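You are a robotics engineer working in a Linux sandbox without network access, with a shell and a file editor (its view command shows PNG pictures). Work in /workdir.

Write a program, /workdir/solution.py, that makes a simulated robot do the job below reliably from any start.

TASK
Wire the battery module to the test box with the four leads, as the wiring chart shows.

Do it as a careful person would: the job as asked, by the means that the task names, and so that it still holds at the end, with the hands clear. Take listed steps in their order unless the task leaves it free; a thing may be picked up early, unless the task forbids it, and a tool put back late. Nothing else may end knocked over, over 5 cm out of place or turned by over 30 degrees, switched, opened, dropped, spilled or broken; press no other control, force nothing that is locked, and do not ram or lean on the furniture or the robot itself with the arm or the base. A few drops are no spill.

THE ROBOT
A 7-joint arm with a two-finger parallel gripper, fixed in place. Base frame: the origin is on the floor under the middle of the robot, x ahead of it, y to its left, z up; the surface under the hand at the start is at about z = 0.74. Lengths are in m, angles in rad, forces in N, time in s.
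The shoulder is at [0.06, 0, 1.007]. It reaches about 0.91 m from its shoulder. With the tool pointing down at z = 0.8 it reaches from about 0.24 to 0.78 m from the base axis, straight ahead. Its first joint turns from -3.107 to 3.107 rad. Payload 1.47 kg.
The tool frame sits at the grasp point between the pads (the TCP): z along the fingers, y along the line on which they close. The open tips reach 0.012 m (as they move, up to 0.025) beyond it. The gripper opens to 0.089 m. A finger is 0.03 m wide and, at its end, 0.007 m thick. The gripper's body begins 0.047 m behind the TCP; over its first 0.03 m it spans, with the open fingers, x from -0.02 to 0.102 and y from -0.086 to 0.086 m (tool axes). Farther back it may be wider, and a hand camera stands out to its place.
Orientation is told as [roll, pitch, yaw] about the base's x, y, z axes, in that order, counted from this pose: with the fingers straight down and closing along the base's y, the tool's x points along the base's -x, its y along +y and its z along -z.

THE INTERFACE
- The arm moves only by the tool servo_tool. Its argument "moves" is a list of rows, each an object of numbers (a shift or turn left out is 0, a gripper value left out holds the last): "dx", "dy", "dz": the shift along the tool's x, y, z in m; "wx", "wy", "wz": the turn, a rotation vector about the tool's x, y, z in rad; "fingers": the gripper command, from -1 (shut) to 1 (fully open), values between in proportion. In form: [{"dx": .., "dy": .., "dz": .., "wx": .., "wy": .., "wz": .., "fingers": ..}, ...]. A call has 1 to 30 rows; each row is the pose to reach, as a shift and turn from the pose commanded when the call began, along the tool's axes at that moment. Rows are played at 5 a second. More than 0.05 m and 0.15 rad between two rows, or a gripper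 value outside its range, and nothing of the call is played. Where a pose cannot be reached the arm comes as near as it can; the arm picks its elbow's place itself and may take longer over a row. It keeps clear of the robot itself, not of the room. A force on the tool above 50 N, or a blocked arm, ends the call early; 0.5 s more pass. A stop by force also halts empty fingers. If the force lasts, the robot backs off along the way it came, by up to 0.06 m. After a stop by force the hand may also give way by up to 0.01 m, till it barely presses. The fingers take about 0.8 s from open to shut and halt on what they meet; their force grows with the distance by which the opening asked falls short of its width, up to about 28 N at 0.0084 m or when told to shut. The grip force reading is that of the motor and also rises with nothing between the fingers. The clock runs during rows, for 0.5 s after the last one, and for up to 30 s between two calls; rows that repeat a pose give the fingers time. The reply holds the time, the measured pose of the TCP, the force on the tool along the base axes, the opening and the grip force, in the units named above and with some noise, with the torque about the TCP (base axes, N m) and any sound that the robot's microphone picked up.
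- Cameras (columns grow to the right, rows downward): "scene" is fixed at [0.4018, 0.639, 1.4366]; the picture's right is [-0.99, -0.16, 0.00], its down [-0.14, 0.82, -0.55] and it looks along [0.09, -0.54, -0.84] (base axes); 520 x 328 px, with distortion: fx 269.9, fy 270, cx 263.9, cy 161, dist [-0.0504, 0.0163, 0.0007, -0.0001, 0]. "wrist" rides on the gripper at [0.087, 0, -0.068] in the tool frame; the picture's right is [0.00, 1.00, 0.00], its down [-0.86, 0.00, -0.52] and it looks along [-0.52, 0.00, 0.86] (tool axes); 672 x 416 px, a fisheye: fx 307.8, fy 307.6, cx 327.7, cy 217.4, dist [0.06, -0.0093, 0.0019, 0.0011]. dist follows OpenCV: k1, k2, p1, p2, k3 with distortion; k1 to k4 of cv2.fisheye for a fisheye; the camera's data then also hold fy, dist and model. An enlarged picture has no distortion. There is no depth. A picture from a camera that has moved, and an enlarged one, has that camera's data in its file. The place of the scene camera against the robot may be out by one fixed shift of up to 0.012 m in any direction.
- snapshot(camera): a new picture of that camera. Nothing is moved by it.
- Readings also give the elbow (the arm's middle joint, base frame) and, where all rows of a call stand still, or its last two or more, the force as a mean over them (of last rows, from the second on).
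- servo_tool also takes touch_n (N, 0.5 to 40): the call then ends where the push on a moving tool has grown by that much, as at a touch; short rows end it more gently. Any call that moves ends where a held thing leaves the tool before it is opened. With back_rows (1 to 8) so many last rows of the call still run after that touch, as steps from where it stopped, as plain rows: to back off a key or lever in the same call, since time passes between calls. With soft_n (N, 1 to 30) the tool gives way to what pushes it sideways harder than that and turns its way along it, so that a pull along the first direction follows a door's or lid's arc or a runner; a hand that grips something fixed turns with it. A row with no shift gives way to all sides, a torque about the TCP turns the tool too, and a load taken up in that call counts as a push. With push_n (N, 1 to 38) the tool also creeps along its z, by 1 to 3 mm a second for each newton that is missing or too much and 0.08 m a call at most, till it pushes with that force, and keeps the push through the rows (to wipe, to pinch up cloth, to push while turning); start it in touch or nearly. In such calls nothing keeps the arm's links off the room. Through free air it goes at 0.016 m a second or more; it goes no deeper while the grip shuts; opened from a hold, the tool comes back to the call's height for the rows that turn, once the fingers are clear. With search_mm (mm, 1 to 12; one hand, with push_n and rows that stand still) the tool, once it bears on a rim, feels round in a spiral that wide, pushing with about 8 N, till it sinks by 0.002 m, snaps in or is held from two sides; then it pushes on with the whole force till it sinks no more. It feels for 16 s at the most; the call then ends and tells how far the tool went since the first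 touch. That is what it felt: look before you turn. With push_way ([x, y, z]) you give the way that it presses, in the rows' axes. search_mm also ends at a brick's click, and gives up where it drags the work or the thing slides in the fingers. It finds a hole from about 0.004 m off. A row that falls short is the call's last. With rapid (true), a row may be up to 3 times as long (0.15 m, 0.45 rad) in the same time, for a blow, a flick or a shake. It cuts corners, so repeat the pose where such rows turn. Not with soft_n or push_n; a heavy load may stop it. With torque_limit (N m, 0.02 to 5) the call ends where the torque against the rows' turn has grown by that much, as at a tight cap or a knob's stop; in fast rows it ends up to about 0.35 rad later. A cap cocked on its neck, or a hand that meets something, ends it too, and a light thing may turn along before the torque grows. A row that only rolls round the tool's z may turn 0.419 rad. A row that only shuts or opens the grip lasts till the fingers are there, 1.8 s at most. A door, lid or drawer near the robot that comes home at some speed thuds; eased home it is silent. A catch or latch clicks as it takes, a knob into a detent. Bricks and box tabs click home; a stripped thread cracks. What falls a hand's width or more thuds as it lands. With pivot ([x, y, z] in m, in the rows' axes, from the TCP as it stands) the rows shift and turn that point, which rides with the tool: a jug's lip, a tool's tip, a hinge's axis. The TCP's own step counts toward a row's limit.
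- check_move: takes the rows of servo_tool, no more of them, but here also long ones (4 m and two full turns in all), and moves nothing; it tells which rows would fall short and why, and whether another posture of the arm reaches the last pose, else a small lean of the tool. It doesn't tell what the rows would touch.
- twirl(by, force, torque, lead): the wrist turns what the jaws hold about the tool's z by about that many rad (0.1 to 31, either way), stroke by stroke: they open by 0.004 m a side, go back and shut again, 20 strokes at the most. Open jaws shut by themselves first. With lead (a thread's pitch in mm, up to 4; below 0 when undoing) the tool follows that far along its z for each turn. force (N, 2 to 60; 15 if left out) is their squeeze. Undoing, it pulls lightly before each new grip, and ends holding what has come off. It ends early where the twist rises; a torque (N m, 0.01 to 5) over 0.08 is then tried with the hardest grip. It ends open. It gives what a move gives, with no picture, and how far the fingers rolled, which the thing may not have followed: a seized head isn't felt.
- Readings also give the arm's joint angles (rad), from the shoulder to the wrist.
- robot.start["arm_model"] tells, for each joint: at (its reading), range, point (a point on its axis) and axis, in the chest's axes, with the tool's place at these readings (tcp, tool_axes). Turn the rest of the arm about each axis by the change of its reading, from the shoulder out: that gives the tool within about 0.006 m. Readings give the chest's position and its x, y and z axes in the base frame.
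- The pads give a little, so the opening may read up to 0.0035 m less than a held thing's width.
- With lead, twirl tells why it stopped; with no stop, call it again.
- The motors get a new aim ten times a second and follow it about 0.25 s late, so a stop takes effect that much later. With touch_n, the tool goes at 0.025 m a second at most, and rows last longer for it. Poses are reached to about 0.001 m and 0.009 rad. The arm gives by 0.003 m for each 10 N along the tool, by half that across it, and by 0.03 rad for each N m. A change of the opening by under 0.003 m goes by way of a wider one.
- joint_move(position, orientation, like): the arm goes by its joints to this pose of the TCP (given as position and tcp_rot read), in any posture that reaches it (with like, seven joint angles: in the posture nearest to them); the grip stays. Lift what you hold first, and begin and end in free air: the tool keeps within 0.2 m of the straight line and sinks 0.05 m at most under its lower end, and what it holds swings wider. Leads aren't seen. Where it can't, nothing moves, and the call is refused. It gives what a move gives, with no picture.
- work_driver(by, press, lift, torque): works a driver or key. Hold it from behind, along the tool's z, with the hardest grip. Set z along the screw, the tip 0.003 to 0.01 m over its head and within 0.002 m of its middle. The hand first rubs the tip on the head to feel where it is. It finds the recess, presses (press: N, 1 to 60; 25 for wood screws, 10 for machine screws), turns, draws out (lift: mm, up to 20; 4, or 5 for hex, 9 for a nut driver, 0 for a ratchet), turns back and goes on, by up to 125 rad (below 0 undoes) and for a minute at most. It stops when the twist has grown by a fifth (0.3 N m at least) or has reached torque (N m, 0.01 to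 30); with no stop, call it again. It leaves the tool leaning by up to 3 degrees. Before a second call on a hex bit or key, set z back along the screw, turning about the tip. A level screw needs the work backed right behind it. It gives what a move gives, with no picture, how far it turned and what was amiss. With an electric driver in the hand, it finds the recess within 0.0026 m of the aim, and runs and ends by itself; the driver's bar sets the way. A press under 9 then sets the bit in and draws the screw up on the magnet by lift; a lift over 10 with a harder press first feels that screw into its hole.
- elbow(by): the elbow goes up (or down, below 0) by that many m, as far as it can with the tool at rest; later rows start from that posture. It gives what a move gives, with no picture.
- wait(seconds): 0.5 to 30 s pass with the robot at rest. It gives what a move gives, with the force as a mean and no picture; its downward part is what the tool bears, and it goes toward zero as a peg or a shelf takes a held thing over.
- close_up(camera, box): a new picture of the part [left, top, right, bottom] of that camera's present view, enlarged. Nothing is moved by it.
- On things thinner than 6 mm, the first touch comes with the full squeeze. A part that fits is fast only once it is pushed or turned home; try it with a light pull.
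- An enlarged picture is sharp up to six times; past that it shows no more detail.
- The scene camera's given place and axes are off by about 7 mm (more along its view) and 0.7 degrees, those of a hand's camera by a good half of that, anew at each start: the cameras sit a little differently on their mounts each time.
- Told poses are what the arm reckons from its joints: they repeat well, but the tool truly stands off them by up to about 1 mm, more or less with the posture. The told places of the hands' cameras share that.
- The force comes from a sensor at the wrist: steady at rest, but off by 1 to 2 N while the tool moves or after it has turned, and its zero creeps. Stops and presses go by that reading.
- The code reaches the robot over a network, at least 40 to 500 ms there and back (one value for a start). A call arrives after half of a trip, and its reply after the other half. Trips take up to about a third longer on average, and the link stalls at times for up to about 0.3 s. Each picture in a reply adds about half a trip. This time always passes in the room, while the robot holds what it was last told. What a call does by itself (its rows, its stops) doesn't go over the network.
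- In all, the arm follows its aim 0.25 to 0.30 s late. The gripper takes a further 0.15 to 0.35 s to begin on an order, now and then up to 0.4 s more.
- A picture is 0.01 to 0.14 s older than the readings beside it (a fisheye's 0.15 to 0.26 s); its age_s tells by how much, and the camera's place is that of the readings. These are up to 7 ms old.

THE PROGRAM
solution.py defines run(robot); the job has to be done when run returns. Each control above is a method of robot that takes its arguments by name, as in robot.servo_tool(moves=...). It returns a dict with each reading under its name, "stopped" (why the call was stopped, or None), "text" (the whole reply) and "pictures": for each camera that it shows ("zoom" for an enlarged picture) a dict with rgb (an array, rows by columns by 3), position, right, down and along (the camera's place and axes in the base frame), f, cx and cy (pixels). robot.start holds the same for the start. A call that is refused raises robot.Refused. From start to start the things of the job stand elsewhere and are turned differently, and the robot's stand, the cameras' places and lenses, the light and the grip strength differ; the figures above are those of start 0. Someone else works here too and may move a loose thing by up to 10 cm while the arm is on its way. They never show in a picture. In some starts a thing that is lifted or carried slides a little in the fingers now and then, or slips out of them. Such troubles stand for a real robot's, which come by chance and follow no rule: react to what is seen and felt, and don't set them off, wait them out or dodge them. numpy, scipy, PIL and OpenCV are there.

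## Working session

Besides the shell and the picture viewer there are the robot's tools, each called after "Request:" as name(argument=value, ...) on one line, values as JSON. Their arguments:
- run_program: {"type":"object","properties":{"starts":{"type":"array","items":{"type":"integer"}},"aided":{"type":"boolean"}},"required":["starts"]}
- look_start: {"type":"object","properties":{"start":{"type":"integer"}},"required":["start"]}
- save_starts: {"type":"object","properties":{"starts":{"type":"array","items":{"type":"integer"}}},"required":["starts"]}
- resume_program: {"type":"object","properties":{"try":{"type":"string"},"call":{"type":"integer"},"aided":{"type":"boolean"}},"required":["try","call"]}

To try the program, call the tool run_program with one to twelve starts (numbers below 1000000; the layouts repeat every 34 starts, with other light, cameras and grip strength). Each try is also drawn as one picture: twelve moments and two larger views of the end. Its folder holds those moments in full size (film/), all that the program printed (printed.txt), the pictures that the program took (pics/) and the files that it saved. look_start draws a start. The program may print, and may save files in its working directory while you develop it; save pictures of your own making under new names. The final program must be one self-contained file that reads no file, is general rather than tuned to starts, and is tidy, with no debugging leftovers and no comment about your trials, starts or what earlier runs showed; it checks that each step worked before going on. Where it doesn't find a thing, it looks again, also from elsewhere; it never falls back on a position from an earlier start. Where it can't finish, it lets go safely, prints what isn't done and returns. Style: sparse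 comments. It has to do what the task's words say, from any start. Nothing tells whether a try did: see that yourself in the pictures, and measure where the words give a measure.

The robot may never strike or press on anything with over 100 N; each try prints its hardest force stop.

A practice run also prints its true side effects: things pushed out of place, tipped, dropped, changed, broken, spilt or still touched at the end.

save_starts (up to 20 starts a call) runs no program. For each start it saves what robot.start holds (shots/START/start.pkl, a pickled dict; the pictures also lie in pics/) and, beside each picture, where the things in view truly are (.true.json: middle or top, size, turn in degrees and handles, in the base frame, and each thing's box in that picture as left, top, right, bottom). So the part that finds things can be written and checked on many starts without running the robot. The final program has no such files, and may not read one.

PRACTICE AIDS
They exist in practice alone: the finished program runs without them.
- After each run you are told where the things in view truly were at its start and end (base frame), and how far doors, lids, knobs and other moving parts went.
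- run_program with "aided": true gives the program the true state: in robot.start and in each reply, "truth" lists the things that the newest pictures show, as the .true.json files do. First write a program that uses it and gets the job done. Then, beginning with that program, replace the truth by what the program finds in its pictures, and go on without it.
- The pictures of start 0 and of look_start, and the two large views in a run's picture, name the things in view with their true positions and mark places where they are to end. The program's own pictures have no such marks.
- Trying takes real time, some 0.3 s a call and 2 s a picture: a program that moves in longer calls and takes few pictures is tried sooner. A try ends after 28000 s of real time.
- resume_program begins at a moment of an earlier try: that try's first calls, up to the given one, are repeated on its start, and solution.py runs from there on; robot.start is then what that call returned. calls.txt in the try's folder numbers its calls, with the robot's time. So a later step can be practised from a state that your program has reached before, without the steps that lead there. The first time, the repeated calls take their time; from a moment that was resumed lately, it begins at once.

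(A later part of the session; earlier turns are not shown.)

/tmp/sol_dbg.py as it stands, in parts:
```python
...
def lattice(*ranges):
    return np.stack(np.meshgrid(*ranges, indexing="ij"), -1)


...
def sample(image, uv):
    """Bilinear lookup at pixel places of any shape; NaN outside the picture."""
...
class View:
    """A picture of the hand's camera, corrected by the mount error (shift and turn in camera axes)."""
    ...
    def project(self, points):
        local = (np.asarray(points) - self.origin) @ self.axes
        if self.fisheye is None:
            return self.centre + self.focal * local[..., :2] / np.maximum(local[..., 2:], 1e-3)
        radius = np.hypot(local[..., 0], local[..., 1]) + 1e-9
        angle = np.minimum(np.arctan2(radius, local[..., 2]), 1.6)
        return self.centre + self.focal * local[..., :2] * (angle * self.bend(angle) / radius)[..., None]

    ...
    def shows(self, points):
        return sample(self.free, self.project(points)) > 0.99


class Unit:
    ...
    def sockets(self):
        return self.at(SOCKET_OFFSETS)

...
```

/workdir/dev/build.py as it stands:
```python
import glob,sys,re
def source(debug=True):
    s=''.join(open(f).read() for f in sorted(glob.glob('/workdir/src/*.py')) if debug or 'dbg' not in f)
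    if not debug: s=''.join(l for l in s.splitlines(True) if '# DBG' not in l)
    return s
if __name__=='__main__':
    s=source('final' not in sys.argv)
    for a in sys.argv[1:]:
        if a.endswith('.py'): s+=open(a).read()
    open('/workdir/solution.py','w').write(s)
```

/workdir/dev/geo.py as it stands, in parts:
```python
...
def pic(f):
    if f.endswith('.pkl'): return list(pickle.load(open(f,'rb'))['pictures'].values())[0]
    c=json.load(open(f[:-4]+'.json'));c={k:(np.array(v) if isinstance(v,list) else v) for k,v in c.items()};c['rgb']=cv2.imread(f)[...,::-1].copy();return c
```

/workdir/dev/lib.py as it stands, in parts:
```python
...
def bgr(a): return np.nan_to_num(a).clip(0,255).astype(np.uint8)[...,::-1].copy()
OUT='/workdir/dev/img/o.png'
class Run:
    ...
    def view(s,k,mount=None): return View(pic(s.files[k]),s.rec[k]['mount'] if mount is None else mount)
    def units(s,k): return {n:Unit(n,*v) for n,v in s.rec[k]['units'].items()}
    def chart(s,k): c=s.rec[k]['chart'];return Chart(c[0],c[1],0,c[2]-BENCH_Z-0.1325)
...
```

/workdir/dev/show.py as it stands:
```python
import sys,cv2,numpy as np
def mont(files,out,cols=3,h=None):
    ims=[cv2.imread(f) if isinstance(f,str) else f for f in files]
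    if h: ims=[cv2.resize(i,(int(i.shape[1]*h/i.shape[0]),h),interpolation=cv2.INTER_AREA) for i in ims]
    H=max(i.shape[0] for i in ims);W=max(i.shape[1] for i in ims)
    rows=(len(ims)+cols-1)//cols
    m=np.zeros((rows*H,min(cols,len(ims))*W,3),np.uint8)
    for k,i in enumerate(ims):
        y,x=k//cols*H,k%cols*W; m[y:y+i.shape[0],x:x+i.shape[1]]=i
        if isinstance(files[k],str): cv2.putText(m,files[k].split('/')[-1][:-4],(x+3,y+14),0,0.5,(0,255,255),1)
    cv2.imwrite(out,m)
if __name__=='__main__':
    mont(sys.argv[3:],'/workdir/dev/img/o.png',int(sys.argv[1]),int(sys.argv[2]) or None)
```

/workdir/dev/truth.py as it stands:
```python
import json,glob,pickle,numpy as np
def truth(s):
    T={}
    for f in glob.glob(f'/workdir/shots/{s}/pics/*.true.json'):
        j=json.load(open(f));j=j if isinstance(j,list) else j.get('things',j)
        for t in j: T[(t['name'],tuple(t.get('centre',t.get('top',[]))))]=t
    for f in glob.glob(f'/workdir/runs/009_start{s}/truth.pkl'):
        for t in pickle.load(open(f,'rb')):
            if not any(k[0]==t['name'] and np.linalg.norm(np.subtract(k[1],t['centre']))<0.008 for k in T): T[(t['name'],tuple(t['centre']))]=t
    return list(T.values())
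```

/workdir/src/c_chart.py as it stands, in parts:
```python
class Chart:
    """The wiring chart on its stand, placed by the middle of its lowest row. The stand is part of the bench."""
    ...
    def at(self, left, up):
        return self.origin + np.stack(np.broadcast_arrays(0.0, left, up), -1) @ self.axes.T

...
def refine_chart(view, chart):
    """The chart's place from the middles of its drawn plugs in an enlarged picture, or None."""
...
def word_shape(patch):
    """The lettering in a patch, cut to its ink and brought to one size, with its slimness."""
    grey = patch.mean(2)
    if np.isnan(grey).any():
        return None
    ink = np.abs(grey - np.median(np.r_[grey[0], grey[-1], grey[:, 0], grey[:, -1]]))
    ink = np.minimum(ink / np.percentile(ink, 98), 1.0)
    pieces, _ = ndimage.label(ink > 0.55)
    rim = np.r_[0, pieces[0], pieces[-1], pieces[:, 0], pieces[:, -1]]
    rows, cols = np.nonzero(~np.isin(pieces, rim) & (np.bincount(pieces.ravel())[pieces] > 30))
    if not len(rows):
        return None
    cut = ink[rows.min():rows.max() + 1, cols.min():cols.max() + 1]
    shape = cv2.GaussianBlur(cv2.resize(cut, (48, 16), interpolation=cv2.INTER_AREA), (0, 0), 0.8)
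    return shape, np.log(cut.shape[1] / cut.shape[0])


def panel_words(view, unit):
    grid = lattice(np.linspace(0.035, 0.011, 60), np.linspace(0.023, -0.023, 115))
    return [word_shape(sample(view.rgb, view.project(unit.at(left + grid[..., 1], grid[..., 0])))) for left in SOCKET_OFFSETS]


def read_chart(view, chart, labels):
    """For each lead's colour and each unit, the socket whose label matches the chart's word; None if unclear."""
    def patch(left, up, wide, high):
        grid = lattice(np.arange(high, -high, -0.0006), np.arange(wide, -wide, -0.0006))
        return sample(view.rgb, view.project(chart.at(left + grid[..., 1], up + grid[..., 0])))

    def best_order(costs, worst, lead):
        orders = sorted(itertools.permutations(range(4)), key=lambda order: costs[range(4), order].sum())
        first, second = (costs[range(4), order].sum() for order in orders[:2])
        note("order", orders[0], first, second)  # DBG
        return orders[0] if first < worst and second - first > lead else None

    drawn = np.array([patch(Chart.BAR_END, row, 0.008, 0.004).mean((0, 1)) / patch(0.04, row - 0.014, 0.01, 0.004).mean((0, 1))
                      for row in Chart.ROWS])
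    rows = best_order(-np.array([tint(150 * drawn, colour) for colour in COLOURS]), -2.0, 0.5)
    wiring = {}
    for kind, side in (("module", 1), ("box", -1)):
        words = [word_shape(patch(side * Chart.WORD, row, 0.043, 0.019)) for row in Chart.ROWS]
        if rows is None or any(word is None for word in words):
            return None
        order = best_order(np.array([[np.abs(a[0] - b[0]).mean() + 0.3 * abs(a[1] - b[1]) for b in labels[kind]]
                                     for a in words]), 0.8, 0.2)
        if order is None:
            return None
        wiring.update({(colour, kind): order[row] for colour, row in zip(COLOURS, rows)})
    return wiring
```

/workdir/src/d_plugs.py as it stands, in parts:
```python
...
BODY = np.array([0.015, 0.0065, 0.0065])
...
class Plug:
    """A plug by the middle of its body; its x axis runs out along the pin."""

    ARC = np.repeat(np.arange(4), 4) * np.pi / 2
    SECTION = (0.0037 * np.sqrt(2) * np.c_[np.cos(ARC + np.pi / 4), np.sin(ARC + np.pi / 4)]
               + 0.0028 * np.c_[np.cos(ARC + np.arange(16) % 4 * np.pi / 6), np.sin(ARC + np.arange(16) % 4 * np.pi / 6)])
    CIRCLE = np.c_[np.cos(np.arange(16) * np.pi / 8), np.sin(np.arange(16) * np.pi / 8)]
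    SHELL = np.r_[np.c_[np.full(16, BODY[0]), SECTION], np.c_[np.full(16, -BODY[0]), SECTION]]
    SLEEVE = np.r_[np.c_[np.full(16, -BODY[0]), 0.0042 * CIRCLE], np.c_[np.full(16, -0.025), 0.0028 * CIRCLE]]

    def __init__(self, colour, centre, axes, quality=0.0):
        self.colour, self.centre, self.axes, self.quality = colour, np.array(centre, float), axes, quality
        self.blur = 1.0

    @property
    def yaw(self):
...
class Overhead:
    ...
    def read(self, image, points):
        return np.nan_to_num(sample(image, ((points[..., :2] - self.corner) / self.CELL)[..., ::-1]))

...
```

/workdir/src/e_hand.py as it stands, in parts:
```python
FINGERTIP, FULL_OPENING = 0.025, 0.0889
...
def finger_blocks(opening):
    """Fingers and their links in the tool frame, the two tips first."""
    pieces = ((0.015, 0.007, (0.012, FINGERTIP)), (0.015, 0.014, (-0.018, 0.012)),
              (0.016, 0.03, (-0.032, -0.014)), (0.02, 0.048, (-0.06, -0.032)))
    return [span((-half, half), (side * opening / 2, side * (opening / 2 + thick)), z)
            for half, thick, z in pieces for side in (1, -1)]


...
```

View /workdir/dev/img/o.png

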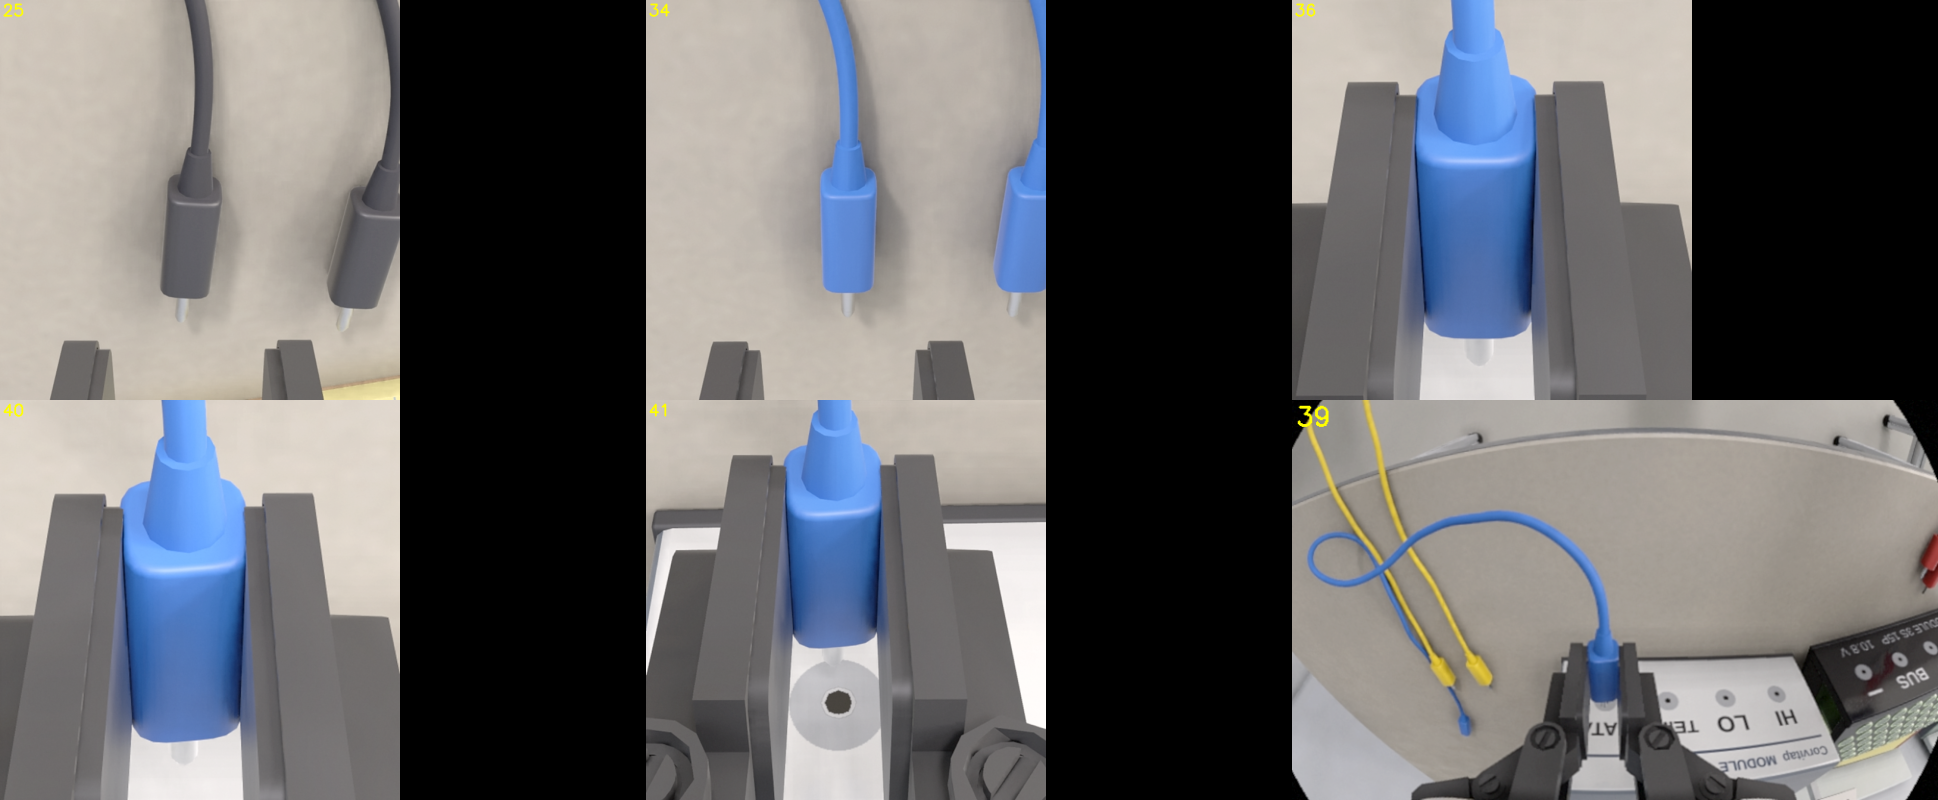

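```bash
cd /workdir; python3 - <<'E'
import re
p='src/c_chart.py';s=open(p).read()
s=s.replace("ink = np.abs(grey - np.median(np.r_[grey[0], grey[-1], grey[:, 0], grey[:, -1]]))","ink = np.abs(grey - np.median(grey))")
s=s.replace("patch(side * Chart.WORD, row, 0.043, 0.019)","patch(side * Chart.WORD, row, 0.04, 0.016)")
open(p,'w').write(s)
p='src/d_plugs.py';s=open(p).read()
s=s.replace("""SECTION = (0.0037 * np.sqrt(2)""","""SECTION = (0.0032 * np.sqrt(2)""").replace("+ 0.0028 * np.c_[np.cos(ARC + np.arange","+ 0.0032 * np.c_[np.cos(ARC + np.arange")
s=s.replace("SHELL = np.r_[np.c_[np.full(16, BODY[0]), SECTION], np.c_[np.full(16, -BODY[0]), SECTION]]","SHELL = np.r_[np.c_[np.full(16, 0.0145), SECTION], np.c_[np.full(16, -0.0145), SECTION]]")
open(p,'w').write(s)
E
cat > dev/t_chart.py <<'E'
exec(open('/workdir/dev/lib.py').read())
r=Run('011');m=r.rec[22]['mount'];U=r.units(22);ch=r.chart(22)
labels={'module':None,'box':None}
for k in (3,6,16,19):
    v=r.view(k,m)
    for kind,u in U.items():
        if v.shows(u.sockets()).all() and np.linalg.norm(v.project(u.middle)-v.size/2)<60: labels[kind]=panel_words(v,u);print(k,kind)
ims=[]
for k in (1,10,12,14):
    v=r.view(k,m);c=refine_chart(v,ch);print(read_chart(v,c,labels))
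    for side in (1,-1):
      for row in Chart.ROWS:
        grid = lattice(np.arange(0.016, -0.016, -0.0006), np.arange(0.04, -0.04, -0.0006))
        ims.append(bgr(sample(v.rgb, v.project(c.at(side*Chart.WORD + grid[..., 1], row + grid[..., 0])))))
mont(ims,OUT,8)
E
python3 dev/t_chart.py
```

```text
3 module
6 box
16 box
19 module
chart fit [0.8432 -0.0009 0.0077 -0.0033] 8 0.3944
order (2, 3, 0, 1) -3.688 -1.853
order (2, 0, 3, 1) 0.2662 0.8725
order (3, 2, 1, 0) 0.1648 0.9025
{('black', 'module'): 3, ('red', 'module'): 1, ('blue', 'module'): 2, ('yellow', 'module'): 0, ('black', 'box'): 1, ('red', 'box'): 0, ('blue', 'box'): 3, ('yellow', 'box'): 2}
chart fit [0.8434 -0.0006 0.0088 -0.0025] 8 0.5451
order (2, 3, 0, 1) -3.984 -2.069
order (2, 0, 3, 1) 0.2437 0.8393
order (3, 2, 1, 0) 0.1601 0.8993
{('black', 'module'): 3, ('red', 'module'): 1, ('blue', 'module'): 2, ('yellow', 'module'): 0, ('black', 'box'): 1, ('red', 'box'): 0, ('blue', 'box'): 3, ('yellow', 'box'): 2}
chart fit [0.8434 0.0004 0.0029 -0.0039] 8 0.4567
order (2, 3, 0, 1) -3.404 -1.687
order (2, 0, 3, 1) 0.2329 0.8473
order (3, 2, 1, 0) 0.1853 0.9233
{('black', 'module'): 3, ('red', 'module'): 1, ('blue', 'module'): 2, ('yellow', 'module'): 0, ('black', 'box'): 1, ('red', 'box'): 0, ('blue', 'box'): 3, ('yellow', 'box'): 2}
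chart fit [0.8437 -0.0008 0.0141 -0.0032] 8 0.7075
order (2, 3, 0, 1) -3.359 -1.638
order (2, 0, 3, 1) 0.2463 0.8025
order (3, 2, 1, 0) 0.1275 0.9026
{('black', 'module'): 3, ('red', 'module'): 1, ('blue', 'module'): 2, ('yellow', 'module'): 0, ('black', 'box'): 1, ('red', 'box'): 0, ('blue', 'box'): 3, ('yellow', 'box'): 2}
```

View /workdir/dev/img/o.png

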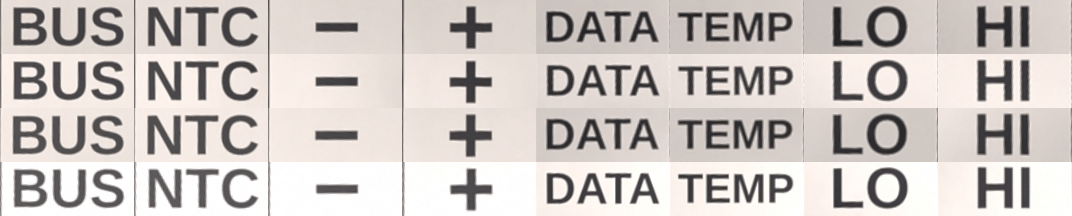

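```bash
cd /workdir; sed -i 's/patch(side \* Chart.WORD, row, 0.04, 0.016)/patch(side * Chart.WORD, row, 0.042, 0.016)/' src/c_chart.py; python3 dev/t_chart.py | grep -v '^{' | grep order | awk '{print $6,$7}' | tr '\n' ';'
python3 - <<'E'
p='/workdir/src/e_hand.py';s=open(p).read()
s=s.replace("""    pieces = ((0.015, 0.007, (0.012, FINGERTIP)), (0.015, 0.014, (-0.018, 0.012)),
              (0.016, 0.03, (-0.032, -0.014)), (0.02, 0.048, (-0.06, -0.032)))""","""    pieces = ((0.015, 0.007, (0.008, FINGERTIP)), (0.015, 0.012, (-0.01, 0.008)), (0.016, 0.018, (-0.024, -0.01)),
              (0.018, 0.032, (-0.035, -0.024)), (0.02, 0.046, (-0.06, -0.035)))""")
open(p,'w').write(s)
E
echo; time python3 dev/t_plan.py
```

```text
-3.688 -1.853;0.2554 0.8552;0.7504 0.9368;-3.984 -2.069;0.2493 0.8482;0.1445 0.8989;-3.404 -1.687;0.2293 0.8444;0.1521 0.9085;-3.359 -1.638;0.2453 0.8004;0.1353 0.9074;
1 bla:1.2Rf/1.2Rf bla:1.8Rf/1.8Rf red:0.0/0.2 red:0.0/0.2 blu:0.0/0.2 blu:0.2/0.4 yel:0.1/0.6 yel:0.2/0.8 6s
2 bla:1.2Rf/1.2Rf bla:1.3Rf/1.3Rf red:0.0/0.4 red:0.0/0.4 blu:1.5R/1.5R blu:X/X yel:0.5/1.0R yel:0.5/1.0R 17s
5 bla:0.6/0.6 red:0.1/0.2 red:0.1/0.2 blu:0.2/0.3 blu:0.2/0.3 yel:0.0/0.4 yel:0.0/0.4 5s
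7 bla:0.3/0.8 bla:0.8/1.5R red:0.0/0.5 red:0.0/0.5 blu:0.0/0.2 blu:0.0/0.2 yel:X/X yel:0.4/0.8 8s
8 bla:0.8/0.3 bla:2.4R/1.6 red:0.2/0.3 red:0.1/0.3 blu:0.8/0.8 blu:2.3R/2.3R yel:X/X yel:0.1/0.1 19s
9 bla:0.0/1.0R bla:0.4/1.4Rf red:0.4/1.4Rf red:0.0/1.0R blu:0.2/0.5 blu:0.2/1.2Rf yel:0.2/1.2R 13s
14 bla:0.0/0.1 bla:0.4/0.4 red:X/X red:1.9Rf/1.9Rf blu:1.7R/1.7R blu:1.9R/1.9R yel:0.1/1.0R yel:0.1/1.0R 31s
15 bla:0.2/0.0 red:0.8/0.8 red:0.4/0.4 blu:0.2/0.3 blu:0.2/0.3 yel:1.8R/1.8R yel:1.5R/1.5R 11s
16 bla:0.6/0.1 bla:0.6/0.1 red:0.5/0.2 red:0.2/0.0 blu:0.0/0.0 blu:0.0/0.0 yel:2.5R/2.5R yel:0.1/0.3 7s
20 bla:0.1/0.1 bla:1.1Rf/1.1Rf red:0.2/0.2 red:0.2/0.2 blu:2.3R/2.3R blu:X/X yel:1.9R/1.9R 24s
21 bla:X/X bla:1.7Rf/1.2 red:0.6/0.3 red:0.6/0.3 blu:X/X blu:0.5/0.5 yel:X/X yel:X/X 27s
22 bla:0.1/0.2 bla:0.9/1.0 red:0.5/0.2 red:0.5/0.2 blu:0.0/0.0 blu:0.0/0.0 yel:X/X yel:X/X 18s
24 bla:0.4/0.3 bla:X/X red:0.1/0.2 red:0.3/0.3 blu:0.0/0.3 blu:0.0/0.3 yel:X/X yel:X/X 21s
26 bla:0.4/0.0 bla:0.9/0.5 red:2.0R/2.0R red:0.5/0.4 blu:0.2/0.3 blu:0.2/0.2 yel:1.2/1.0 15s
28 bla:0.3/0.4 red:0.0/0.3 red:0.0/0.3 blu:0.0/0.2 blu:0.0/0.2 yel:X/X yel:0.0/0.4 6s
29 bla:1.0R/0.3 bla:0.7/0.3 red:1.0R/0.6 red:1.0R/0.6 blu:0.0/0.0 blu:0.0/0.0 yel:X/X yel:0.4/0.4 16s
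30 bla:1.0R/1.0R bla:2.4R/2.4R red:0.3/1.0R red:0.3/1.0R blu:1.8Rf/1.8Rf blu:1.9R/1.9R yel:0.8/0.9 yel:0.0/0.1 27s
32 bla:0.0/1.0R bla:0.8/1.8R red:X/X red:1.8Rf/1.8Rf blu:1.8Rf/1.8Rf blu:1.8Rf/1.8Rf 30s
33 bla:1.1Rf/1.1Rf bla:1.9Rf/1.9Rf red:0.3/0.2 red:0.1/0.0 blu:0.1/0.1 blu:0.1/0.1 yel:0.5/0.6 yel:0.8/1.5R 10s
real	5m11.116s
user	5m11.011s
sys	0m0.176s
```

```bash
cd /workdir; python3 - <<'E'
p='/workdir/src/c_chart.py';s=open(p).read()
s=s.replace("""    pieces, _ = ndimage.label(ink > 0.55)
""","""    pieces, _ = ndimage.label(ndimage.binary_opening(ink > 0.55, np.ones((1, 3))))
""")
open(p,'w').write(s)
E
python3 dev/t_chart.py | grep -v '^{' | grep order | awk '{print $6,$7}' | tr '\n' ';'; python3 dev/t_lay.py 2 7 8 14 20 21 22 24 28 29 30 32
```

```text
-3.688 -1.853;0.2554 0.8552;0.1588 0.8993;-3.984 -2.069;0.2493 0.8482;0.1436 0.8981;-3.404 -1.687;0.2406 0.8557;0.1552 0.9165;-3.359 -1.638;0.236 0.8119;0.1479 0.9032;
```

View /workdir/dev/img/o.png

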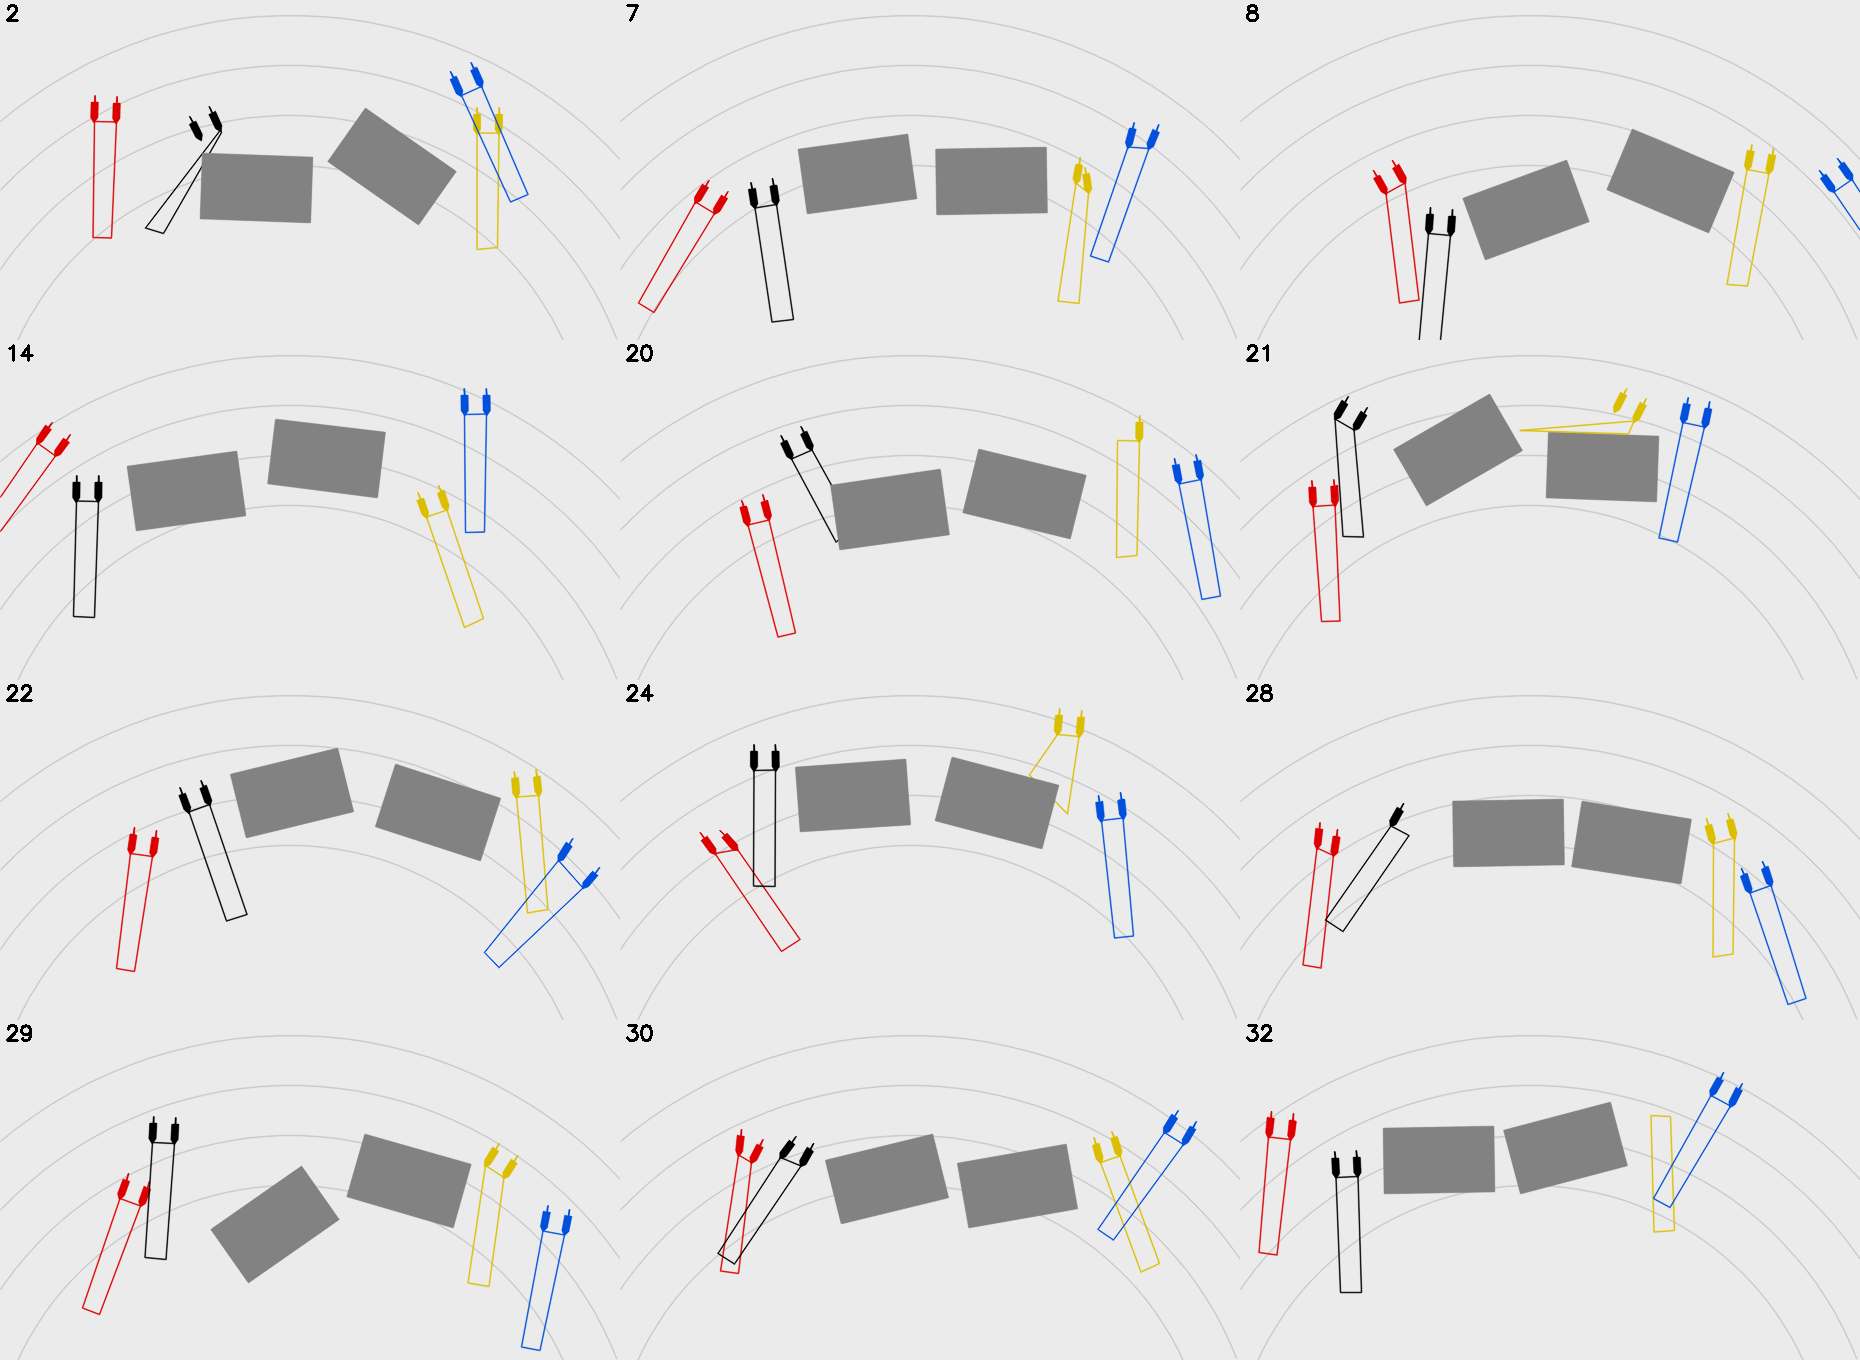

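```bash
cd /workdir; ls runs/009_start21/*.pkl | xargs -n1 basename | grep -v pose | tr '\n' ' '; cat > dev/t_v.py <<'E'
exec(open('/workdir/dev/lib.py').read())
ims=[]
for s in (21,24):
  for n in ('boxB','rear'):
    v=View(pic(f'/workdir/runs/009_start{s}/{n}.pkl'));ims.append(cv2.resize(bgr(v.rgb),None,fx=1.3,fy=1.3))
mont(ims,OUT,2)
E
python3 dev/t_v.py
```

```text
box0.pkl box0z.pkl box1.pkl box1z.pkl box2.pkl box2z.pkl boxB.pkl chart.pkl mod0.pkl mod0z.pkl mod1.pkl mod1z.pkl mod2.pkl mod2z.pkl modB.pkl rear.pkl s1.pkl s2.pkl s2z0.pkl s2z1.pkl truth.pkl 
```

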